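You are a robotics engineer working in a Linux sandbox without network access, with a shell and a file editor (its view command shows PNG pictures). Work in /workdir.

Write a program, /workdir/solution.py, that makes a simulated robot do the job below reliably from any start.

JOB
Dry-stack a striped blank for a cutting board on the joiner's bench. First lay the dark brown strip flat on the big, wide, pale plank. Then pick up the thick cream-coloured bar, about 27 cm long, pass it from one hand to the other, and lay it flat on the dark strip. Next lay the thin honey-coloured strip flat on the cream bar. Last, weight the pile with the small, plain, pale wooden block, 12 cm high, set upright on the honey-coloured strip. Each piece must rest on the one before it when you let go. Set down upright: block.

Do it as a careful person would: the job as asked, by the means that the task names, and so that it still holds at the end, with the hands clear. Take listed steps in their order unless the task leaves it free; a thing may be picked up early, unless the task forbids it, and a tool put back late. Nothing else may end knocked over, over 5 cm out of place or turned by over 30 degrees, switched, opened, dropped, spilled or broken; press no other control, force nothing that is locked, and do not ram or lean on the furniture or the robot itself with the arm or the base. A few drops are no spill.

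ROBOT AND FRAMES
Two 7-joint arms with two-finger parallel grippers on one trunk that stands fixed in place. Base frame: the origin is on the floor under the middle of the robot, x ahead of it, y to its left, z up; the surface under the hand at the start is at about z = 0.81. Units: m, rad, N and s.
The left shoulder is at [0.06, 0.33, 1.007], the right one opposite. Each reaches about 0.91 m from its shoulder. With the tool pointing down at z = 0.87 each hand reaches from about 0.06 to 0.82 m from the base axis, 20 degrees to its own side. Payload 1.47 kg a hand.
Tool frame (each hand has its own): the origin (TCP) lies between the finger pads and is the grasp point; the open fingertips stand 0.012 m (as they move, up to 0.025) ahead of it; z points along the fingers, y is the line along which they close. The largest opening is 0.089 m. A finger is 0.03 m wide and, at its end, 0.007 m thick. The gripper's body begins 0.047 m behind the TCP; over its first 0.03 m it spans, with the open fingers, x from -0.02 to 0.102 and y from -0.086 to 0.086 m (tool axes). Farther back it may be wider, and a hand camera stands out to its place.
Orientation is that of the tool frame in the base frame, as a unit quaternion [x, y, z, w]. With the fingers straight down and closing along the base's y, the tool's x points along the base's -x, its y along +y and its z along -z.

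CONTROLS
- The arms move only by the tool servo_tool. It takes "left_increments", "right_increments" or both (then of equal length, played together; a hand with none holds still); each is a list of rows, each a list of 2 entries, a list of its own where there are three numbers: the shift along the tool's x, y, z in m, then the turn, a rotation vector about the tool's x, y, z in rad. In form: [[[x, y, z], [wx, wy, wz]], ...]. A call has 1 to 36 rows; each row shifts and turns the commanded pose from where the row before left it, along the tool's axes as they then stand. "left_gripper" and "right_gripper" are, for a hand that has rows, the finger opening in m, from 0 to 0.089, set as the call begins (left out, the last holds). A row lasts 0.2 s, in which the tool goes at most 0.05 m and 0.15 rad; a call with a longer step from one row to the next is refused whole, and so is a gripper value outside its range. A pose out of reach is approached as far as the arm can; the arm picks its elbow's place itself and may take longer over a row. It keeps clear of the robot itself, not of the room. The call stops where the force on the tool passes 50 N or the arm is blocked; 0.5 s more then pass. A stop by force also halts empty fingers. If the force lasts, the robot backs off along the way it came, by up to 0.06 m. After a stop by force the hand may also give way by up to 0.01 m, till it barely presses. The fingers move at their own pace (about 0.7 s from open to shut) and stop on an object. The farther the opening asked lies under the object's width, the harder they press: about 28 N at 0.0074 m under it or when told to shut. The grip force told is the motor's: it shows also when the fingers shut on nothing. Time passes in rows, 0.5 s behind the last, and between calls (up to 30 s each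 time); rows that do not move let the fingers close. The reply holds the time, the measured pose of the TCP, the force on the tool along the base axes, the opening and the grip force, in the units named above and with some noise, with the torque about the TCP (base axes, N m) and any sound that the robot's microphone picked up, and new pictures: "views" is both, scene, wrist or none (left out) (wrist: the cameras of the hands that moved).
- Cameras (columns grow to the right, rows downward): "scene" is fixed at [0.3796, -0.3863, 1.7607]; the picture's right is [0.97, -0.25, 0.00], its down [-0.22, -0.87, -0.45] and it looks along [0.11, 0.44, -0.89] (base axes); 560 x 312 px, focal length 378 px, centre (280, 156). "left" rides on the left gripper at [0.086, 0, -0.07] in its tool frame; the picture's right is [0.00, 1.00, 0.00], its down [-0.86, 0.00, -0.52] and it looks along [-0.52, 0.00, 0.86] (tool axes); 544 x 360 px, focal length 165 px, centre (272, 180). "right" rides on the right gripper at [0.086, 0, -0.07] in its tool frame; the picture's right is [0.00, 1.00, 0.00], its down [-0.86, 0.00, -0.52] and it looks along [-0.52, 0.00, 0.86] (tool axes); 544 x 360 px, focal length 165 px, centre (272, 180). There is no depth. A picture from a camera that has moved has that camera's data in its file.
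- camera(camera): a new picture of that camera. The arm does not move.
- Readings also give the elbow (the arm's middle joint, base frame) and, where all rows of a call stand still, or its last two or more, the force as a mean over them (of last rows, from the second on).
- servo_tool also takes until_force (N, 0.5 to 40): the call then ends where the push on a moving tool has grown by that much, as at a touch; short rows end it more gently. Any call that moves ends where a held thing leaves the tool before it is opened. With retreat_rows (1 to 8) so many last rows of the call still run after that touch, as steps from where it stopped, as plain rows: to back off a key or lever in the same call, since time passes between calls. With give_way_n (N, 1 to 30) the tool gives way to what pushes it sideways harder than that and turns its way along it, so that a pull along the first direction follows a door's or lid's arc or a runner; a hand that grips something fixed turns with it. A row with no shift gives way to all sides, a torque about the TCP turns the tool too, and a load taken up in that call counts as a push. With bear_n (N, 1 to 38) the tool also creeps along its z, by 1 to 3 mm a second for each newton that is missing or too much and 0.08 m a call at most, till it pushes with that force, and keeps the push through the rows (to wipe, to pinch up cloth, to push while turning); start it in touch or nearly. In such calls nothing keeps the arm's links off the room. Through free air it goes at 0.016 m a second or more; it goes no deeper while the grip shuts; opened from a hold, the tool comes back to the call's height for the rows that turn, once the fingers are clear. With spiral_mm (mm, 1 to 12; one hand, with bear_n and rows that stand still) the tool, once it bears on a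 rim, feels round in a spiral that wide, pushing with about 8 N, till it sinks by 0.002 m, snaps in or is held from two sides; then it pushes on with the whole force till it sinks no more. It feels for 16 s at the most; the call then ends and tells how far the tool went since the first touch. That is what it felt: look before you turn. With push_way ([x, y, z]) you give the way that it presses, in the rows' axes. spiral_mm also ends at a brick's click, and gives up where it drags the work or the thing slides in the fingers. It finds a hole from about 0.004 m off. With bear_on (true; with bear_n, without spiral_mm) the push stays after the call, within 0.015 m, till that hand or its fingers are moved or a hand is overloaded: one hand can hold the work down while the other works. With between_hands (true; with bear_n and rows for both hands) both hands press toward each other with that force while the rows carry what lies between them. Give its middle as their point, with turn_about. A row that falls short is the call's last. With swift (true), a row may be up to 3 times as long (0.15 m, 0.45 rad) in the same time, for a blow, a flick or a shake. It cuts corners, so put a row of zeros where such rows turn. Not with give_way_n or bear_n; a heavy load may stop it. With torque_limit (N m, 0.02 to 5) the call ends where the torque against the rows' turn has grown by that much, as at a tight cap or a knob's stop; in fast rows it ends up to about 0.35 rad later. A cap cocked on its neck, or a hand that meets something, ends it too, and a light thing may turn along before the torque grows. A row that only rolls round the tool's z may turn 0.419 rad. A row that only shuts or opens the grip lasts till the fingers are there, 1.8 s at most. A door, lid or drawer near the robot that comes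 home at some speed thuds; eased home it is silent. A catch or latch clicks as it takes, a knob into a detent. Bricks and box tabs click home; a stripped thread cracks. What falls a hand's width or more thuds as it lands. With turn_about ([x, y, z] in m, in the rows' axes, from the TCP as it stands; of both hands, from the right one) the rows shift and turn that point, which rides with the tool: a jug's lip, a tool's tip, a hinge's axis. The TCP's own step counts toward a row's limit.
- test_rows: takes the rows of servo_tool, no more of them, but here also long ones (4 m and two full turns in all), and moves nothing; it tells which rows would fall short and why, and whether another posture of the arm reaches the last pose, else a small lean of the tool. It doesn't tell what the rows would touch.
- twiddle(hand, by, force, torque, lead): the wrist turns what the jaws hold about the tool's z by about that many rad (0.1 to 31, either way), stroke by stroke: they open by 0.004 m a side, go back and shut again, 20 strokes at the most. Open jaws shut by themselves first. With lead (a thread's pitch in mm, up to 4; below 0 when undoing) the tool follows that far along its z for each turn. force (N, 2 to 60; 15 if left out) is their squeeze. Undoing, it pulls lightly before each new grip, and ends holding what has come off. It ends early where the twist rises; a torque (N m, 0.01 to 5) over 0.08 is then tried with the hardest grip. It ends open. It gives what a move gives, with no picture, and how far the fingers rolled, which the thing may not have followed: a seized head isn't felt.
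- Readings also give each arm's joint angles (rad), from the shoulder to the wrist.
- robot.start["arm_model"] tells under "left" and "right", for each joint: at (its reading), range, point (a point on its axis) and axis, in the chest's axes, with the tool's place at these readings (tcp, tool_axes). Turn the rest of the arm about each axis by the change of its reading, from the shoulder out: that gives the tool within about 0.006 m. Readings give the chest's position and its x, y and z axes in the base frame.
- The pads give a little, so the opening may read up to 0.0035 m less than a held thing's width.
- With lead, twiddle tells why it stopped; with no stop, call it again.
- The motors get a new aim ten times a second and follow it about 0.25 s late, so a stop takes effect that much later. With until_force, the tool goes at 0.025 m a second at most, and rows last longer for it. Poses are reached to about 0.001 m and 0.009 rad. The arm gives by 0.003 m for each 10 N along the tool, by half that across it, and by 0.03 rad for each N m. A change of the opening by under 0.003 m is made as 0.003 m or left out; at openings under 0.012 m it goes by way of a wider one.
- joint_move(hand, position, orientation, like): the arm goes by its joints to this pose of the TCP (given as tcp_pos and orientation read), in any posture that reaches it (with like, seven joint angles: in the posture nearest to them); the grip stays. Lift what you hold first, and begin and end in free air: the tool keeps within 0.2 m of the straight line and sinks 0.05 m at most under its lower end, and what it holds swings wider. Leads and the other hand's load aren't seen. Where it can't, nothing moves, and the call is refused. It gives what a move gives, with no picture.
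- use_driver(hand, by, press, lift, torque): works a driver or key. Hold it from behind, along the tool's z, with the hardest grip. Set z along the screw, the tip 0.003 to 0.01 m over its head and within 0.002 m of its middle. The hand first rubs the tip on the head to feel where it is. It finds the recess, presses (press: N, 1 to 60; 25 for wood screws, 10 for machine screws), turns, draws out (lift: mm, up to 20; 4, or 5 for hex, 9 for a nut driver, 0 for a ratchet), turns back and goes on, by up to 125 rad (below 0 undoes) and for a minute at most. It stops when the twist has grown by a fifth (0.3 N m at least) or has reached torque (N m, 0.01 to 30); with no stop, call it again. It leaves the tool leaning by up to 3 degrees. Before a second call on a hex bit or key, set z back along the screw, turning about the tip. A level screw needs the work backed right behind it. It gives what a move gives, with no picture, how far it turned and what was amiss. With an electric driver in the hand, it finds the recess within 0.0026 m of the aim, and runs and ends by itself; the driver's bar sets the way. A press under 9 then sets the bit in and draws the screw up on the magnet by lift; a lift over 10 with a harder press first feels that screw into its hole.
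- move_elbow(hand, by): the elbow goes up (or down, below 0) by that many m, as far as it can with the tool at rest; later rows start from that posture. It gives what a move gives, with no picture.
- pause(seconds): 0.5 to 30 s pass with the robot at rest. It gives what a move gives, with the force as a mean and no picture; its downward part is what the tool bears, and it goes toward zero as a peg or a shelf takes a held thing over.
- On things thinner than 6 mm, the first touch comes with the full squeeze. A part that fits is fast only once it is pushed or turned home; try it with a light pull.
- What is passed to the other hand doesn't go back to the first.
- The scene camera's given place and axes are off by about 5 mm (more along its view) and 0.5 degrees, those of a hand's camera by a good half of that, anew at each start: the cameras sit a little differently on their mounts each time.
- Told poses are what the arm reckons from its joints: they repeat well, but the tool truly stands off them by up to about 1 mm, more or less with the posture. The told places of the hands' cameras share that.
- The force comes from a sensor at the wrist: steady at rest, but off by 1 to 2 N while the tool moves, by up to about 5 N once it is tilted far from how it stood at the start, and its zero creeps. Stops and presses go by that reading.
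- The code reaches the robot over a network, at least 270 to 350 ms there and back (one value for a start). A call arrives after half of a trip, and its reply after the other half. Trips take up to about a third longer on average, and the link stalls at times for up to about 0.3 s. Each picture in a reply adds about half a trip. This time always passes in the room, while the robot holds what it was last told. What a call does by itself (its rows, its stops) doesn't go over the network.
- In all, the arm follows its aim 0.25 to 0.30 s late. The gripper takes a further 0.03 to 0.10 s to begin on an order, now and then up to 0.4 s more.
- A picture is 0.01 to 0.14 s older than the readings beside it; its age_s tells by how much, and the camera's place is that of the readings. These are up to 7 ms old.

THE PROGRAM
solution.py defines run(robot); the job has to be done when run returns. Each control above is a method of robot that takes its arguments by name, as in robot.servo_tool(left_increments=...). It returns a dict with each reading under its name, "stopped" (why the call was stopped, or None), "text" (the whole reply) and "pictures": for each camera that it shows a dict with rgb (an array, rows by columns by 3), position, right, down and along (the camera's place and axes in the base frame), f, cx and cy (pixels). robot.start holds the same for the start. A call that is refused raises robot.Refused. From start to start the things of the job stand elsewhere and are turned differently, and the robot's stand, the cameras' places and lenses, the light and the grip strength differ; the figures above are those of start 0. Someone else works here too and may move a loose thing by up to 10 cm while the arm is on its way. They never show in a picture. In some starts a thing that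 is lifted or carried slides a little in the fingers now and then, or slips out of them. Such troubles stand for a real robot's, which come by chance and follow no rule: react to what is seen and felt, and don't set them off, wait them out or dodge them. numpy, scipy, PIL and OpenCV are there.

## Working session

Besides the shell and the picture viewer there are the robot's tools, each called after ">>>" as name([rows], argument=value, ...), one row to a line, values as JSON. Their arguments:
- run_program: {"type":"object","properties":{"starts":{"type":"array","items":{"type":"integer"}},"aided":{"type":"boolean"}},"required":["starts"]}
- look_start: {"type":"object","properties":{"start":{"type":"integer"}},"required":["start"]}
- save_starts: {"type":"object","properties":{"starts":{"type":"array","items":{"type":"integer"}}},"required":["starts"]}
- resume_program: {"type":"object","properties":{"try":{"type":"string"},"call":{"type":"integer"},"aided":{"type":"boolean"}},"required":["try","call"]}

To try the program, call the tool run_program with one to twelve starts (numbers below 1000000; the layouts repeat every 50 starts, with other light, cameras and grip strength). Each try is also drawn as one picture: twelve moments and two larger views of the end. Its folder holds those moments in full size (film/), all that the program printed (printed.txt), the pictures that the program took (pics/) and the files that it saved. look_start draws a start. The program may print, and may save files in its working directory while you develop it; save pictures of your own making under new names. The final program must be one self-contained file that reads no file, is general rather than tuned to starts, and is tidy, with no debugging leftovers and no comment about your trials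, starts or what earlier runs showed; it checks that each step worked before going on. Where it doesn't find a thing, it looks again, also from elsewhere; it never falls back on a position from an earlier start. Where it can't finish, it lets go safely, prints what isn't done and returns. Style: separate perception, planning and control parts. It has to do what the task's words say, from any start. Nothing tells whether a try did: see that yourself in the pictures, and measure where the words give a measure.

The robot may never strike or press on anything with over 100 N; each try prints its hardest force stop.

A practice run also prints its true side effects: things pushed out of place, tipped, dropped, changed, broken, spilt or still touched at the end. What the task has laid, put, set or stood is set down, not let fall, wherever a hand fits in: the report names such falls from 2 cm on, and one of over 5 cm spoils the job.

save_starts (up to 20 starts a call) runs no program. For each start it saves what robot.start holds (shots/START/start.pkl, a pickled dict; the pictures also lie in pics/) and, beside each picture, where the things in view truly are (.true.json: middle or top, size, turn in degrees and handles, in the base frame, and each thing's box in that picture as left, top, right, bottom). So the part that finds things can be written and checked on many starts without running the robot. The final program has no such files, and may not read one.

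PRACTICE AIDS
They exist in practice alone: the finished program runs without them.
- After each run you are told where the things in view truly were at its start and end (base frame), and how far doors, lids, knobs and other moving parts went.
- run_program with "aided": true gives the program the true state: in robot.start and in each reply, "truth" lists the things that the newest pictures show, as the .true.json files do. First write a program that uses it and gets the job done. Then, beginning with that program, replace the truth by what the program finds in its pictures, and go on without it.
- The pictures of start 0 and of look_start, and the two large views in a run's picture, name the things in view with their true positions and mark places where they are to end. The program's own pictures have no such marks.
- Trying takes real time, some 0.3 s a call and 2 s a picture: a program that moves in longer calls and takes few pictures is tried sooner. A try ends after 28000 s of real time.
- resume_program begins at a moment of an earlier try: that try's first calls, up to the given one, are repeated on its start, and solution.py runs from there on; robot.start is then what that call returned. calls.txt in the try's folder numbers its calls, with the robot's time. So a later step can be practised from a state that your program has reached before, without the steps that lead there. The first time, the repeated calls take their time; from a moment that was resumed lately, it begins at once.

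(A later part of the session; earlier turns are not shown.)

```bash
cd /workdir && wc -l src/*.py && cat src/00_head.py src/10_geometry.py
```

```text
   51 src/00_head.py
  246 src/10_geometry.py
  339 src/20_perception.py
  128 src/25_scene.py
  272 src/30_planning.py
   86 src/40_control.py
  298 src/50_job.py
 1420 total
"""Dry-stack a cutting-board blank: dark strip, cream bar, honey strip, block.

The file has five parts:
  geometry    poses, boxes and the shape of the arms
  perception  finds the pieces and the clutter in the pictures of the hand cameras
  planning    chooses grasps and paths by simulating the arms
  control     drives the robot
  job         the steps in their order, each checked before the next
"""
from copy import copy
from dataclasses import dataclass, replace
from itertools import product

import cv2
import numpy as np
from scipy import fft, ndimage, optimize
from scipy.spatial.transform import Rotation

HANDS = ("left", "right")
SIDE = {"left": 1.0, "right": -1.0}
OTHER = {"left": "right", "right": "left"}
UP = np.array([0.0, 0.0, 1.0])
WIDE_OPEN = 0.089

BENCH_Z = 0.81
BENCH_AREA = ((0.14, 1.00), (-0.62, 0.80))      # x and y range that is searched and mapped
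WALL_X = 0.85                                   # the wall is at least this far, and behind every piece
RACK_X, RACK_Z = 0.585, 1.16                    # all beyond and above this is left to the timber rack


@dataclass(frozen=True)
class Piece:
    """A wooden cuboid. `tint` is its colour against the plank's: log brightness, redness, saturation."""
    name: str
    size: tuple
    tint: tuple
    tint_spread: tuple


PLANK = Piece("plank", (0.66, 0.20, 0.020), (0.0, 0.0, 0.0), (0.45, 0.04, 0.03))
WALNUT = Piece("dark strip", (0.28, 0.05, 0.014), (-0.75, 0.149, 0.015), (0.45, 0.05, 0.06))
BAR = Piece("cream bar", (0.27, 0.06, 0.022), (0.0, 0.0, 0.0), (0.55, 0.04, 0.03))
OAK = Piece("honey strip", (0.24, 0.05, 0.014), (-0.37, -0.06, 0.127), (0.55, 0.05, 0.04))
BLOCK = Piece("block", (0.07, 0.04, 0.120), (-0.20, 0.052, 0.025), (0.90, 0.05, 0.04))
PILE = (PLANK, WALNUT, BAR, OAK, BLOCK)         # from the bottom up; the last size of each ends vertical


class Trouble(Exception):
    """A step went wrong in a way that a fresh look and another try may mend."""


# ======================================================================================
# Geometry. Poses are 4 x 4 matrices; most functions also take stacks of them.
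# ======================================================================================

def pose_of(position=(0.0, 0.0, 0.0), rotation=np.eye(3)):
    position, rotation = np.asarray(position, float), np.asarray(rotation, float)
    pose = np.zeros(np.broadcast_shapes(position.shape[:-1], rotation.shape[:-2]) + (4, 4))
    pose[..., :3, :3], pose[..., :3, 3], pose[..., 3, 3] = rotation, position, 1.0
    return pose


def transposed(matrix):
    return np.swapaxes(matrix, -1, -2)


def inverse(pose):
    rotation = transposed(pose[..., :3, :3])
    return pose_of(-(rotation @ pose[..., :3, 3:])[..., 0], rotation)


def transform(pose, points):
    return points @ transposed(pose[..., :3, :3]) + pose[..., None, :3, 3]


def turn(vector):
    """Rotation matrices of rotation vectors."""
    vector = np.asarray(vector, float)
    return Rotation.from_rotvec(vector.reshape(-1, 3)).as_matrix().reshape(vector.shape[:-1] + (3, 3))


def turn_vector(rotation):
    """Rotation vectors of rotation matrices."""
    return Rotation.from_matrix(rotation.reshape(-1, 3, 3)).as_rotvec().reshape(rotation.shape[:-1])


def yaw_turn(angle):
    return turn(np.multiply.outer(angle, UP))


def shifted(pose, shift):
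    return pose_of(pose[..., :3, 3] + shift, pose[..., :3, :3])


def twisted(pose, twist):
    """The pose shifted and turned about its own origin, both in the base frame's axes."""
    return pose_of(pose[:3, 3] + twist[..., :3], turn(twist[..., 3:]) @ pose[:3, :3])


def unit(vectors):
    return vectors / np.maximum(np.linalg.norm(vectors, axis=-1, keepdims=True), 1e-9)


def swing_between(first, last):
    """Rotation vectors of the shortest turns that take unit vectors onto others."""
    normal = np.cross(first, last)
    angle = np.arctan2(np.linalg.norm(normal, axis=-1), np.sum(first * last, axis=-1))
    return unit(normal) * angle[..., None]


def backed(pose, distance):
    """A tool pose drawn back along its fingers."""
    return shifted(pose, -np.asarray(distance) * pose[..., :3, 2])


def tool_rotation(heading, lean, spin):
    """Fingers leaning from straight down towards `heading`; spin 0 has the camera under them (degrees)."""
    heading, lean, spin = np.radians([heading, lean, spin])
    return yaw_turn(heading) @ turn([0.0, np.pi - lean, 0.0]) @ yaw_turn(-spin)


@dataclass(frozen=True, eq=False)
class Box:
    """A piece at a pose."""
    piece: Piece
    pose: np.ndarray

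    @property
    def centre(self):
        return self.pose[:3, 3]

    @property
    def axes(self):
        return self.pose[:3, :3]

    @property
    def half(self):
        return np.array(self.piece.size) / 2

    @property
    def vertical(self):
        """Index of the axis that is nearest to the vertical."""
        return int(np.argmax(np.abs(self.axes[2])))

    @property
    def tilt(self):
        """Angle from the attitude that the piece has in the pile."""
        return np.arccos(min(1.0, abs(self.axes[2, 2])))

    @property
    def bottom(self):
        return self.centre[2] - np.abs(self.axes[2]) @ self.half

    @property
    def top(self):
        return self.centre[2] + np.abs(self.axes[2]) @ self.half

    @property
    def level_axes(self):
        """The axes as they would stand with the box lying evenly on its lowest face."""
        upward = self.axes[:, self.vertical] * np.sign(self.axes[2, self.vertical])
        return turn(swing_between(upward, UP)) @ self.axes

    @property
    def corners(self):
        return transform(self.pose, self.half * list(product((-1, 1), repeat=3)))

    def at(self, pose):
        return replace(self, pose=pose)

    def distance(self, points):
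        """Signed distance of points from the surface."""
        beyond = np.abs(np.tensordot(self.axes, points - self.centre, (0, -1))).T - self.half
        x, y, z = beyond.T
        outside = np.sqrt(np.maximum(x, 0.0) ** 2 + np.maximum(y, 0.0) ** 2 + np.maximum(z, 0.0) ** 2)
        return outside + np.minimum(np.maximum(np.maximum(x, y), z), 0.0)

    def hides(self, eye, points):
        """Whether the box lies between `eye` and each point."""
        origin, way = (eye - self.centre) @ self.axes, (points - eye) @ self.axes
        way = np.where(np.abs(way) < 1e-9, 1e-9, way)
        near, far = (-self.half - origin) / way, (self.half - origin) / way
        enters, leaves = np.minimum(near, far).max(axis=-1), np.maximum(near, far).min(axis=-1)
        return (enters < leaves) & (leaves > 0.0) & (enters < 0.99)

    def edge_points(self, spacing, margin=0.0):
        """Points on the twelve edges in the box's frame, and the index of the axis each edge follows."""
        points, follows = [], []
        for axis in range(3):
            reach = self.half[axis] - margin
            steps = np.linspace(-reach, reach, max(2, int(2 * reach / spacing) + 1))
            for signs in product((-1, 1), repeat=2):
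                edge = np.tile(np.insert(signs, axis, 0) * self.half, (len(steps), 1))
                edge[:, axis] = steps
                points.append(edge)
                follows += [axis] * len(steps)
        return np.concatenate(points), np.array(follows)


def gap_between(first, second):
    """How far a box has moved: the mean way from each of its corners to the nearest of the other's."""
    return np.linalg.norm(first.corners[:, None] - second.corners, axis=2).min(axis=1).mean()


def finger_advance(opening):
    """How far the linkage has carried the fingers forward from where they stand when wide open."""
    sideways = 0.0355 - (WIDE_OPEN - np.asarray(opening)) / 2
    return np.sqrt(0.055 ** 2 - sideways ** 2) - 0.042


def fingertip_depth(opening):
    return 0.012 + finger_advance(opening)


def hand_spheres(opening):
    """The hand as rows of x, y, z, radius in the tool frame; the first FINGER_SPHERES are the blades."""
    gap, ahead = opening / 2, finger_advance(opening)
    blades = [(x, gap + radius, z + ahead, radius) for x in (-0.011, 0.0, 0.011)
              for z, radius in ((0.0085, 0.0036), (-0.004, 0.0045), (-0.018, 0.0055))]
    links = [(0.0, gap + 0.014, ahead - 0.036, 0.015), (0.0, gap + 0.027, ahead - 0.052, 0.016),
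             (0.0, 0.045, -0.078, 0.026), (0.0, 0.018, -0.070, 0.023), (0.0, 0.025, -0.110, 0.036)]
    middle = [(0.086, 0.0, -0.072, 0.024), (0.055, 0.0, -0.110, 0.020), (0.0, 0.0, -0.145, 0.041),
              (-0.048, 0.0, -0.120, 0.027), (-0.048, 0.0, -0.160, 0.027), (0.0, 0.0, -0.195, 0.043),
              (0.0, 0.0, -0.257, 0.050)]
    mirror = np.array([1, -1, 1, 1])
    return np.concatenate([blades, blades * mirror, links, links * mirror, middle])


FINGER_SPHERES = 18


class Arm:
    """Kinematics and bulk of one arm, for whole stacks of joint vectors."""

    # Link, then x, y, z from the shoulder with all joints of the left arm at zero, then radius.
    BULK = np.array([
        (2, 0.052, 0.000, 0.293, 0.060), (3, 0.052, -0.050, 0.293, 0.052), (3, -0.025, -0.020, 0.340, 0.057),
        (3, -0.025, 0.000, 0.410, 0.050), (3, -0.025, 0.000, 0.470, 0.048), (4, -0.025, 0.025, 0.510, 0.045),
        (4, -0.025, 0.055, 0.555, 0.038), (4, -0.025, 0.060, 0.595, 0.038), (4, -0.025, 0.050, 0.635, 0.044),
        (5, -0.025, -0.020, 0.635, 0.048), (5, -0.065, -0.010, 0.650, 0.050)])

    def __init__(self, hand, start):
        model = start["arm_model"][hand]
        chest = pose_of(start["chest position"], np.transpose(start["chest axes"]))
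        self.points = transform(chest, np.array(model["point"], float))
        self.axes = unit(np.array(model["axis"], float) @ chest[:3, :3].T)
        self.tool = chest @ pose_of(model["tcp"], Rotation.from_matrix(np.transpose(model["tool_axes"])).as_matrix())
        self.at, self.limits = np.array(model["at"]), np.array(model["range"])
        self.shoulder = self.points[0]
        self.bulk_links = self.BULK[:, 0].astype(int)
        at_zero = self.shoulder + self.BULK[:, 1:4] * (1.0, SIDE[hand], 1.0)
        self.bulk = transform(inverse(self.links(np.zeros(7))[self.bulk_links]), at_zero[:, None])
        self.column = [(*self.shoulder[:2], self.shoulder[2] + z, 0.075) for z in (-0.18, -0.09, 0.0)]

    def links(self, joints):
        """How each link has moved from where the model has it."""
        turns = turn((joints - self.at)[..., None] * self.axes)
        links = pose_of(self.points - (turns @ self.points[..., None])[..., 0], turns)
        for k in range(1, 7):
            links[..., k, :, :] = links[..., k - 1, :, :] @ links[..., k, :, :]
        return links

    def tool_pose(self, joints):
        return self.links(joints)[..., 6, :, :] @ self.tool

    def spheres(self, joints):
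        """Rows of x, y, z, radius from the elbow to the wrist."""
        centres = transform(self.links(joints)[..., self.bulk_links, :, :], self.bulk)[..., 0, :]
        return np.concatenate([centres, np.broadcast_to(self.BULK[:, 4:], centres.shape[:-1] + (1,))], axis=-1)

    def strain(self, joints):
        """Cost of standing near a joint's end or with the arm nearly stretched out."""
        play = np.minimum(joints - self.limits[:, 0], self.limits[:, 1] - joints).min(axis=1)
        return 2 * np.maximum(1 - play / 0.25, 0.0) ** 2 + 100 * (play < 0.02) + 8 * np.maximum(0.85 - joints[:, 3], 0.0)

    def follow(self, joints, targets):
        """Joints after a small step to the target poses with least joint motion, and the miss in metres."""
        for _ in range(3):
            links = self.links(joints)
            tool = links[:, 6] @ self.tool
            spin = targets[:, :3, :3] @ transposed(tool[:, :3, :3])
            error = np.concatenate([targets[:, :3, 3] - tool[:, :3, 3],
                                    (spin - transposed(spin))[:, (2, 0, 1), (1, 2, 0)] / 2], axis=1)
            axes = (links[..., :3, :3] @ self.axes[..., None])[..., 0]
            levers = tool[:, None, :3, 3] - transform(links, self.points[:, None])[:, :, 0]
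            columns = np.concatenate([np.cross(axes, levers), axes], axis=2)
            step = columns @ np.linalg.solve(transposed(columns) @ columns + 2e-5 * np.eye(6), error[..., None])
            joints = joints + np.clip(step[..., 0], -0.5, 0.5)
        return joints, np.linalg.norm(error * (1, 1, 1, 0.2, 0.2, 0.2), axis=1)


def placed_spheres(pose, spheres):
    """Rows of x, y, z, radius carried from a pose's frame into the base frame."""
    centres = transform(pose, spheres[..., :3])
    return np.concatenate([centres, np.broadcast_to(spheres[..., 3:], centres.shape[:-1] + (1,))], axis=-1)
```

```bash
cd /workdir && cat src/20_perception.py src/25_scene.py
```

```text
# ======================================================================================
# Perception. Pieces are found by the outline and tint of their top face, then fitted by all
# their edges. The same fit corrects the camera mounts. Clutter comes from stereo.
# ======================================================================================

CHANNEL_WEIGHTS = np.float32([1.0, 2.5, 2.5])
TINT_AXES = np.float32([[1, 0, 0], [0, 1, -1], [0.09, 0.5, 0.5]])              # shade deepens every colour a little
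ON_A_SURFACE = np.eye(6)[[0, 1, 5]] * np.array([[0.02], [0.02], [0.2]])       # twists, scaled to their spread
IN_THE_JAWS = np.diag([0.02, 0.002, 0.01, 0.02, 0.15, 0.02])                  # in the tool's axes
ATTITUDES = turn(np.pi / 2 * np.array([[0, -1, 0], [1, 0, 0], [0, 0, 0]]))    # with the first, second, third size up
MOUNT_SPREAD = np.diag([0.003, 0.003, 0.005, 0.006, 0.006, 0.006])


def lookup(image, pixels):
    """Bilinear samples of an image at an array of (column, row)."""
    flat = np.clip(pixels, -10, 1e4).astype(np.float32).reshape(-1, 2)
    padded = np.pad(flat, ((0, 256 - len(flat) % 256), (0, 0))).reshape(-1, 256, 2)
    values = cv2.remap(image, padded, None, cv2.INTER_LINEAR).reshape((-1,) + image.shape[2:])
    return values[:len(flat)].reshape(pixels.shape[:-1] + image.shape[2:])


def edge_tensor(colour):
    """Per pixel the xx, xy, yy of the colour gradient, scaled so that any clear edge peaks near one."""
    dx, dy = (cv2.Sobel(colour * CHANNEL_WEIGHTS, cv2.CV_32F, *order, scale=1 / 8) for order in ((1, 0), (0, 1)))
    tensor = np.dstack([(dx * dx).sum(axis=2), (dx * dy).sum(axis=2), (dy * dy).sum(axis=2)])
    strongest = cv2.dilate(np.sqrt(tensor[..., 0] + tensor[..., 2]), np.ones((5, 5), np.uint8))
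    return tensor / (strongest[..., None] + 0.025) ** 2


def edge_strength(tensor, normals):
    """How strongly an edge runs across each normal, less what runs along it."""
    x, y = normals[..., 0], normals[..., 1]
    across = tensor[..., 0] * x * x + 2 * tensor[..., 1] * x * y + tensor[..., 2] * y * y
    along = tensor[..., 0] + tensor[..., 2] - across
    return np.maximum(np.sqrt(np.maximum(across, 0.0)) - np.sqrt(np.maximum(along, 0.0)), 0.0)


class Camera:
    """What is learnt about one hand camera: how it really sits, and how it shows the plank's colour."""

    def __init__(self):
        self.mount = np.zeros(6)
        self.white = np.zeros(3, np.float32)


class View:
    """One picture, with the robot masked out of it."""

    def __init__(self, camera, picture, tool, opening, other_arm):
        self.camera = camera
        self.told = pose_of(picture["position"], Rotation.from_matrix(
            np.column_stack([picture[axis] for axis in ("right", "down", "along")])).as_matrix())
        self.f, self.middle = picture["f"], np.array([picture["cx"], picture["cy"]]) - 0.5
        logs = np.log(cv2.GaussianBlur(picture["rgb"].astype(np.float32), (0, 0), 0.7) + 4.0)
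        self.colour = np.dstack([logs.mean(axis=2), logs[..., 0] - logs[..., 1], logs[..., 1] - logs[..., 2]])
        self.tints = cv2.GaussianBlur(self.colour @ TINT_AXES.T, (0, 0), 1.0)
        self.edges = edge_tensor(self.colour)
        self.clear = self._without_robot(tool, opening, other_arm)

    @property
    def pose(self):
        return self.told @ twisted(np.eye(4), self.camera.mount)

    @property
    def eye(self):
        return self.pose[:3, 3]

    def rays(self):
        """Per pixel the way it looks in the base frame, one unit deep."""
        rows, columns = np.indices(self.colour.shape[:2])
        local = np.dstack([(np.dstack([columns, rows]) - self.middle) / self.f, np.ones(rows.shape)])
        return local @ self.pose[:3, :3].T

    def project(self, points):
        pose = self.pose
        local = (points - pose[:3, 3]) @ pose[:3, :3]
        depth = np.maximum(local[..., 2], 1e-3)
        return local[..., :2] / depth[..., None] * self.f + self.middle, depth

    def shows(self, points, others=()):
        """Whether each point is in the picture, with neither the robot nor another piece before it."""
        seen = lookup(self.clear, self.project(points)[0]) > 0.99
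        for box in others:
            seen &= ~box.hides(self.eye, points)
        return seen

    def covered_by(self, boxes):
        """Which pixels show one of the boxes or lie just beside it."""
        covered = np.zeros(self.clear.shape, np.uint8)
        for box in boxes:
            pixels, depth = self.project(transform(box.pose, box.edge_points(0.02)[0]))
            if (depth > 0.02).any():
                cv2.fillConvexPoly(covered, cv2.convexHull(np.int32(pixels[depth > 0.02])), 1)
        return cv2.dilate(covered, np.ones((11, 11), np.uint8)) > 0

    def likeness(self, piece, pixels):
        """How well the colour at these pixels fits the piece, from 0 to 1."""
        off = lookup(self.tints, pixels) - self.camera.white - np.float32(piece.tint)
        return np.exp(-0.5 * ((off / np.float32(piece.tint_spread)) ** 2).sum(axis=-1))

    def _without_robot(self, tool, opening, other_arm):
        clear = np.zeros(self.colour.shape[:2], np.uint8)
        clear[2:-2, 2:-2] = 1
        gap, ahead = opening / 2, finger_advance(opening)
        blade = [(gap, 0.012), (gap + 0.007, 0.012), (gap, -0.034), (gap + 0.016, -0.030)]
        link = [(gap, -0.034), (gap + 0.020, -0.026), (gap + 0.040, -0.048), (gap + 0.030, -0.066), (0.012, -0.066)]
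        parts = [[(x, side * y, z + ahead) for x in (-0.016, 0.016) for y, z in outline]
                 for side in (-1, 1) for outline in (blade, link)]
        parts.append(list(product((-0.02, 0.02), (-0.045, 0.045), (-0.044, -0.08))))
        for corners in parts:
            pixels = self.project(transform(tool, np.array(corners)))[0]
            cv2.fillConvexPoly(clear, cv2.convexHull(np.round(pixels).astype(np.int32)), 0)
        ways = unit(self.rays()).astype(np.float32)
        for *centre, radius in other_arm:
            towards = centre - self.eye
            clear[ways @ towards.astype(np.float32) > np.sqrt(max(towards @ towards - radius ** 2, 0.0))] = 0
        return cv2.erode(clear, np.ones((9, 9), np.uint8)).astype(np.float32)


def balance_white(views):
    """Take the palest wide patch on the front of the bench, the plank, as each camera's reference colour."""
    x, y = np.meshgrid(np.arange(0.25, 0.62, 0.005), np.arange(-0.2, 0.6, 0.005))
    points = np.dstack([x, y, np.full(x.shape, BENCH_Z + PLANK.size[2])]).reshape(-1, 3)
    for camera in {view.camera for view in views}:
        colours = np.concatenate([lookup(view.tints, view.project(points[view.shows(points)])[0])
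                                  for view in views if view.camera is camera])
        camera.white = np.median(colours[colours[:, 0] > np.percentile(colours[:, 0], 65)], axis=0)


@dataclass
class Outline:
    """Points on those edges of a box that one view shows, with the edges' normals in the picture."""
    local: np.ndarray
    follows: np.ndarray
    normals: np.ndarray

    @classmethod
    def of(cls, box, view, others):
        local, follows = box.edge_points(0.008, margin=0.003)
        eye = (view.eye - box.centre) @ box.axes
        facing = (np.sign(local) * (eye - local) > 0.002) & (np.arange(3) != follows[:, None])
        points = transform(box.pose, local)
        keep = facing.any(axis=1) & view.shows(points, others)
        points, follows = points[keep], follows[keep]
        along = unit(view.project(points + 0.001 * box.axes.T[follows])[0] - view.project(points)[0])
        return cls(local[keep], follows, along[:, ::-1] * (1, -1))

    def strength(self, view, poses):
        """Edge strength at each point, for one pose of the box or a stack of them."""
        return edge_strength(lookup(view.edges, view.project(transform(poses, self.local))[0]), self.normals)


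def edge_misses(box, view, others, reach):
    """Where the pictured edges lie off the box's: points, pixel gradients, misses in pixels, weights."""
    outline = Outline.of(box, view, others)
    points = transform(box.pose, outline.local)
    pixels, depth = view.project(points)
    radius = np.maximum(reach * view.f / depth, 1.5)[:, None]
    offsets = radius * np.linspace(-1.5, 1.5, 25)
    normals = outline.normals[:, None]
    strength = edge_strength(lookup(view.edges, pixels[:, None] + offsets[..., None] * normals), normals)
    peaks = (strength[:, 1:-1] >= strength[:, :-2]) & (strength[:, 1:-1] >= strength[:, 2:])
    merit = np.pad(peaks, ((0, 0), (1, 1))) * strength * np.exp(-(offsets / radius) ** 2)
    best = merit.argmax(axis=1)[:, None]
    around = strength ** 4 * (np.abs(offsets - np.take_along_axis(offsets, best, 1)) < 1.2) + 1e-12
    misses = (around * offsets).sum(axis=1) / around.sum(axis=1)
    slant = ((pixels - view.middle) * outline.normals).sum(axis=1)
    gradients = np.column_stack([view.f * outline.normals, -slant]) / depth[:, None] @ view.pose[:3, :3].T
    return points, gradients, misses, merit.max(axis=1, initial=0.0) ** 2


def fit_edges(boxes, views, freedom, others=(), reaches=(0.006, 0.004, 0.003, 0.002, 0.002), cameras=()):
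    """Move the boxes by the twists in `freedom`, and the mounts of `cameras`, till their edges fit."""
    size = len(freedom)
    shared = len(boxes) * size
    values = np.zeros(shared + 6 * len(cameras))
    fitted = list(boxes)
    for reach in reaches:
        normal, pull = np.eye(len(values)), -values
        for (k, box), view in product(enumerate(fitted), views):
            around = [*others, *fitted[:k], *fitted[k + 1:]]
            points, gradients, misses, weights = edge_misses(box, view, around, reach)
            rows = np.zeros((len(points), len(values)))
            rows[:, k * size:(k + 1) * size] = np.hstack(
                [gradients, np.cross(points - box.centre, gradients)]) @ freedom.T
            if view.camera in cameras:
                first, axes = shared + 6 * cameras.index(view.camera), view.pose[:3, :3]
                rows[:, first:first + 6] = -np.hstack(
                    [gradients @ axes, np.cross(points - view.eye, gradients) @ axes]) @ MOUNT_SPREAD
            normal += 0.5 * (rows.T * weights) @ rows
            pull = pull + 0.5 * (rows.T * weights) @ misses
        values = values + np.linalg.solve(normal, pull)
        fitted = [box.at(twisted(box.pose, values[k * size:(k + 1) * size] @ freedom)) for k, box in enumerate(boxes)]
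        for camera, mount in zip(cameras, values[shared:].reshape(-1, 6)):
            camera.mount = mount @ MOUNT_SPREAD
    return fitted


@dataclass(frozen=True)
class Evidence:
    """How well pictures bear out a box: mean edge strength, fit of tint, share of its top rim in view."""
    edges: float
    tint: float
    seen: float

    @property
    def score(self):
        return self.edges * min(1.0, 0.3 + self.tint) * min(1.0, 0.5 + self.seen)

    @property
    def convincing(self):
        return self.score > 0.17


def weigh(box, views, others=()):
    rim, _ = box.edge_points(0.01)
    rim = rim[rim[:, box.vertical] * box.axes[2, box.vertical] > box.half[box.vertical] * 0.9]
    inside = rim * np.where(np.arange(3) == box.vertical, 1.0, 0.6)
    rim, inside = transform(box.pose, rim), transform(box.pose, inside)
    sums, counts, tints, seen = np.zeros(3), np.zeros(3), [], np.zeros(len(rim), bool)
    for view in views:
        outline = Outline.of(box, view, others)
        sums += np.bincount(outline.follows, outline.strength(view, box.pose), 3)
        counts += np.bincount(outline.follows, minlength=3)
        tints.append(view.likeness(box.piece, view.project(inside[view.shows(inside, others)])[0]))
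        seen |= view.shows(rim, others)
    tints, shares = np.concatenate(tints), np.sqrt(counts)       # short edges must not be outvoted by long ones
    return Evidence(shares @ (sums / (counts + 1)) / (shares.sum() + 1e-9), tints.sum() / (len(tints) + 1), seen.mean())


def vertical_edges(feet, height, views):
    """For each foot point, how strongly the pictures show an upright edge of this height on it."""
    total, looks = 0.0, 3.0
    for view in views:
        way = unit(view.project(feet + height * UP)[0] - view.project(feet)[0])
        for share in (0.2, 0.45, 0.7, 0.9):
            points = feet + share * height * UP
            seen = view.shows(points)
            total = total + seen * edge_strength(lookup(view.edges, view.project(points)[0]), way[..., ::-1] * (1, -1))
            looks = looks + seen
    return total / looks


def top_face_candidates(piece, attitude, floor, views, area, others, count):
    """The likeliest boxes for a piece that rests in `attitude` at height `floor` within `area`."""
    step, headings = 0.004, np.radians(np.arange(0.0, 180.0, 3.0))
    length, width, height = np.abs(attitude) @ piece.size
    x, y = np.meshgrid(*(np.arange(low, high, step) for low, high in area))
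    points = np.dstack([x, y, np.full(x.shape, floor + height)])
    tensor, tint, looks = np.zeros(x.shape + (3,), np.float32), np.zeros(x.shape, np.float32), 0.0
    for view in views:
        pixels, depth = view.project(points)
        weight = (view.shows(points, others) * np.minimum(1.0, 0.3 / depth)).astype(np.float32)
        tensor += weight[..., None] * edge_tensor(lookup(view.colour, pixels))
        tint += weight * view.likeness(piece, pixels)
        looks = looks + weight
    tensor, tint, seen = tensor / (looks[..., None] + 0.5), tint / (looks + 1e-6), np.float32(looks > 0)
    foot = np.dstack([x, y, np.full(x.shape, floor + 0.006)])
    for box in others:
        taken = box.distance(foot) < 0
        tint[taken], seen[taken] = -2.0, 1.0

    span = int(np.hypot(length, width) / 2 / step) + 5
    shape = [fft.next_fast_len(max(size + span, 2 * span + 1), real=True) for size in seen.shape]

    def spectrum(image):
        return fft.rfft2(np.float32(image), shape)

    def mean_under(mask, image_spectrum):
        """The mean of an image over the seen part of a symmetric mask, wherever that is laid."""
        kernel = spectrum(mask / mask.sum())
        total, share = (np.roll(fft.irfft2(layer * kernel, shape), (-span, -span), (0, 1))[:len(x), :x.shape[1]]
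                        for layer in (image_spectrum, seen_spectrum))
        return total / (share + 0.25)

    seen_spectrum, tint_spectrum, halo = spectrum(seen), spectrum(tint), spectrum(np.maximum(tint, 0.0))
    posts = spectrum(vertical_edges(foot, height, views)) if height > 0.05 else None
    offsets = np.dstack(np.meshgrid(*[np.arange(-span, span + 1) * step] * 2))
    scores = []
    for heading in headings:
        along, across = np.float32(yaw_turn(heading).T[:2, :2])
        past_end, past_side = np.abs(offsets @ along) - length / 2, np.abs(offsets @ across) - width / 2
        past = np.maximum(past_end, past_side)
        sides, ends = (np.maximum(1 - np.abs(edge) / step, 0) * (past < step) for edge in (past_side, past_end))
        score = (mean_under(sides, spectrum(edge_strength(tensor, across)))
                 + 0.6 * mean_under(ends, spectrum(edge_strength(tensor, along))))
        if posts is None:
            score -= 0.3 * mean_under((past > step) & (past < 4 * step), halo)
        else:
            score += 1.5 * mean_under(sides * ends, posts)
        fill = mean_under(past < -step, tint_spectrum)
        scores.append(score * np.clip(0.3 + 2 * fill, 0.0, 1.0) + 0.6 * fill)
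    best, heading = np.max(scores, axis=0), headings[np.argmax(scores, axis=0)]
    peaks = np.flatnonzero(best == ndimage.maximum_filter(best, size=7))
    return [Box(piece, pose_of((x.flat[k], y.flat[k], floor + height / 2), yaw_turn(heading.flat[k]) @ attitude))
            for k in peaks[np.argsort(-best.flat[peaks])[:count]]]


def slide_lengthwise(box, views, others):
    """The long edges don't fix a box along its length: put it where its end edges show best."""
    shifts = np.arange(-0.03, 0.0301, 0.001)
    poses = shifted(box.pose, shifts[:, None] * box.axes[:, np.argmax(box.half)])
    total = -np.abs(shifts)
    for view in views:
        outline = Outline.of(box, view, others)
        total += outline.strength(view, poses)[:, outline.follows != np.argmax(box.half)].sum(axis=1)
    return box.at(poses[np.argmax(total)])


def refine(box, views, others, freedom=ON_A_SURFACE):
    box, = fit_edges([box], views, freedom, others, reaches=(0.006, 0.004, 0.003))
    if box.vertical != np.argmax(box.half):
        box = slide_lengthwise(box, views, others)
    return fit_edges([box], views, freedom, others, reaches=(0.003, 0.002, 0.002))[0]


def best_of(boxes, views, others):
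    """The box that the pictures bear out best, and its evidence."""
    return max(((box, weigh(box, views, others)) for box in boxes), key=lambda pair: pair[1].score)


def search(piece, views, others, area=BENCH_AREA, attitude=np.eye(3), floor=BENCH_Z, count=5):
    candidates = top_face_candidates(piece, attitude, floor, views, area, others, count)
    return best_of([refine(box, views, others) for box in candidates], views, others)


def find_pieces(views, cameras):
    """Search the bench for all pieces, the plainest first; each one found sharpens the camera mounts."""
    balance_white(views)
    found = []
    for piece in PILE:
        box, evidence = search(piece, views, found)
        reaches = (0.006, 0.005, 0.004, 0.003, 0.002, 0.002)
        found = fit_edges([*found, box], views, ON_A_SURFACE, cameras=cameras,
                          reaches=reaches if found else (0.012, 0.010, 0.008, 0.007, *reaches))
    found = [refine(box, views, [other for other in found if other is not box]) for box in found]
    return fit_edges(found, views, ON_A_SURFACE, cameras=cameras, reaches=(0.003, 0.002, 0.002))


def settled(box, others):
    """The box as it would come to rest, at its place and heading, on the bench and on the others."""
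    order = [axis for axis in range(3) if axis != box.vertical]
    level = box.level_axes
    spans = [np.linspace(-1, 1, int(box.half[axis] / 0.002)) * (box.half[axis] - 0.003) for axis in order]
    under = np.array(list(product(*spans))) @ level.T[order]
    floor = np.full(len(under), BENCH_Z)
    for other in others:
        if other.top < box.bottom + 0.05:
            at_its_height = (box.centre + under) * (1, 1, 0) + other.centre[2] * UP
            floor = np.where(other.distance(at_its_height) < 0, np.maximum(floor, other.top), floor)
    plane = optimize.linprog(UP, A_ub=-(under + UP), b_ub=-floor, bounds=(None, None)).x
    normal = unit(np.append(-plane[:2], 1.0))
    height = plane[2] + box.half[box.vertical] / normal[2]
    return box.at(pose_of((*box.centre[:2], height), turn(swing_between(UP, normal)) @ level))


def relocate(box, views, others, radius=0.13):
    """Find a box again where it was, or pushed some way over the same surface."""
    reach = radius + np.hypot(*np.sort(box.half)[1:])
    area = [(middle - reach, middle + reach) for middle in box.centre[:2]]
    stayed = refine(box, views, others)
    moved, evidence = search(box.piece, views, others, area, ATTITUDES[box.vertical], box.bottom, count=3)
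    if evidence.score > 1.15 * weigh(stayed, views, others).score and gap_between(moved, box) < radius + 0.02:
        return moved, evidence
    return stayed, weigh(stayed, views, others)


def find_fallen(piece, views, others):
    """Search the whole bench for a piece that may have toppled or may lie on the others."""
    attitudes = ATTITUDES if piece is BLOCK else ATTITUDES[2:]
    floors = np.arange(BENCH_Z, max(box.top for box in others if box.piece is not BLOCK) + 0.01, 0.018)
    options = []
    for attitude, floor in product(attitudes, floors):
        for box in top_face_candidates(piece, attitude, floor, views, BENCH_AREA, others, 2):
            box, = fit_edges([settled(box, others)], views, ON_A_SURFACE, others, (0.012, 0.009, 0.006))
            options.append(settled(refine(settled(box, others), views, others), others))
    return best_of(options, views, others)


def smoothed_costs(costs, small_step=0.15, jump=1.5):
    """Semi-global matching: add to each cost that of the best profile leading to it from four sides."""
    total = np.zeros_like(costs)
    for axis in (0, 1):
        lines = np.moveaxis(costs, axis, 0)
        count = lines.shape[1]
        lines = np.concatenate([lines, lines[::-1]], axis=1)
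        for k in range(1, len(lines)):
            before = lines[k - 1] - lines[k - 1].min(axis=-1, keepdims=True)
            stepped = cv2.erode(before, np.ones((1, 3), np.uint8)) + small_step
            lines[k] += np.minimum(np.minimum(before, stepped), jump)
        total += np.moveaxis(lines[:, :count] + lines[::-1, count:], 0, axis)
    return total


def stereo_heights(view, partners):
    """At half resolution, the height of what each pixel shows, and whether that is sure."""
    def halved(source):
        return cv2.resize(np.dstack([source.colour, source.clear]), None, fx=0.5, fy=0.5, interpolation=cv2.INTER_AREA)

    def plane_to_picture(source, height):
        lens = np.column_stack([np.eye(3, 2) * source.f / 2, np.append(source.middle / 2 - 0.25, 1.0)])
        return lens @ source.pose[:3, :3].T @ np.column_stack([np.eye(3, 2), height * UP - source.eye])

    def detail(image, local_share=1.0):
        return cv2.transform(np.abs(image - local_share * cv2.blur(image, (5, 5))), np.float32([[1, 2, 2, 0]]))

    own, theirs = halved(view), [halved(partner) for partner in partners]
    contrast = cv2.blur(detail(own), (5, 5)) + 0.04
    levels, costs = BENCH_Z + np.arange(-0.008, 0.21, 0.008), []
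    for level in levels:
        total = looks = np.zeros_like(contrast)
        for partner, image in zip(partners, theirs):
            warp = plane_to_picture(view, level) @ np.linalg.inv(plane_to_picture(partner, level))
            warped = cv2.warpPerspective(image, warp, own.shape[1::-1])
            shown = warped[..., 3] * own[..., 3] > 0.99
            total, looks = total + shown * np.minimum(detail(warped - own, 0.8) / contrast, 1.0), looks + shown
        costs.append((cv2.blur(total, (3, 3)) + 0.1) / (cv2.blur(looks, (3, 3)) + 0.2))
    costs = smoothed_costs(np.dstack(costs))
    heights = levels[costs.argmin(axis=2)]
    rival = np.where(np.abs(levels - heights[..., None]) > 0.04, costs, np.inf).min(axis=2)
    downward = unit(view.rays()[::2, ::2])[..., 2] < -0.2
    return heights, (rival - costs.min(axis=2) > 0.6) & (own[..., 3] > 0.99) & downward


class Clutter:
    """All that stands on the bench besides the pieces, as a height map with its distance field."""

    STEP = 0.01
    CORNER = np.array([BENCH_AREA[0][0], BENCH_AREA[1][0], BENCH_Z])
    SHAPE = (*(round((high - low) / 0.01) for low, high in BENCH_AREA), 36)

    def __init__(self, heights):
        self.heights = np.broadcast_to(heights, self.SHAPE[:2])
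        solid = self.cells()[..., 2] < self.heights[..., None]
        solid[0, 0, 0] = True
        depth = ndimage.distance_transform_edt(solid)
        self.field = self.STEP * np.where(solid, 0.5 - depth, ndimage.distance_transform_edt(~solid) - 0.5)

    @classmethod
    def cells(cls):
        return cls.CORNER + cls.STEP * (np.moveaxis(np.indices(cls.SHAPE), 0, -1) + 0.5)

    @classmethod
    def seen_in(cls, views, boxes):
        """A cell is filled where the views that put a surface there outvote those that see through it."""
        cells = cls.cells()[:, :, 3:18]
        filled, empty = np.zeros((2, *cells.shape[:3]))
        for view in views:
            partners = [other for other in views if other is not view and other.camera is view.camera
                        and other.pose[:3, 2] @ view.pose[:3, 2] > 0.9]
            if not partners:
                continue
            heights, sure = stereo_heights(view, partners)
            sure &= ~view.covered_by(boxes)[::2, ::2]
            height, voting = np.moveaxis(lookup(np.float32(np.dstack([heights, sure])), view.project(cells)[0] / 2), -1, 0)
            above = np.where(voting > 0.99, cells[..., 2] - height, -1.0)
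            empty += above > 0.012
            filled += (above < 0.005) & (above > -0.025)
        lumps, count = ndimage.label((filled >= 2) & (filled >= 0.7 * empty))
        standing = np.bincount(lumps[:, :, :7].ravel(), minlength=count + 1) >= 12
        return cls((standing[lumps] * (lumps > 0) * (cells[..., 2] + cls.STEP / 2)).max(axis=2))

    def distance(self, points):
        index = np.clip((points - self.CORNER) / self.STEP, 0, np.subtract(self.SHAPE, 1)).astype(int)
        return self.field[index[..., 0], index[..., 1], index[..., 2]]
```

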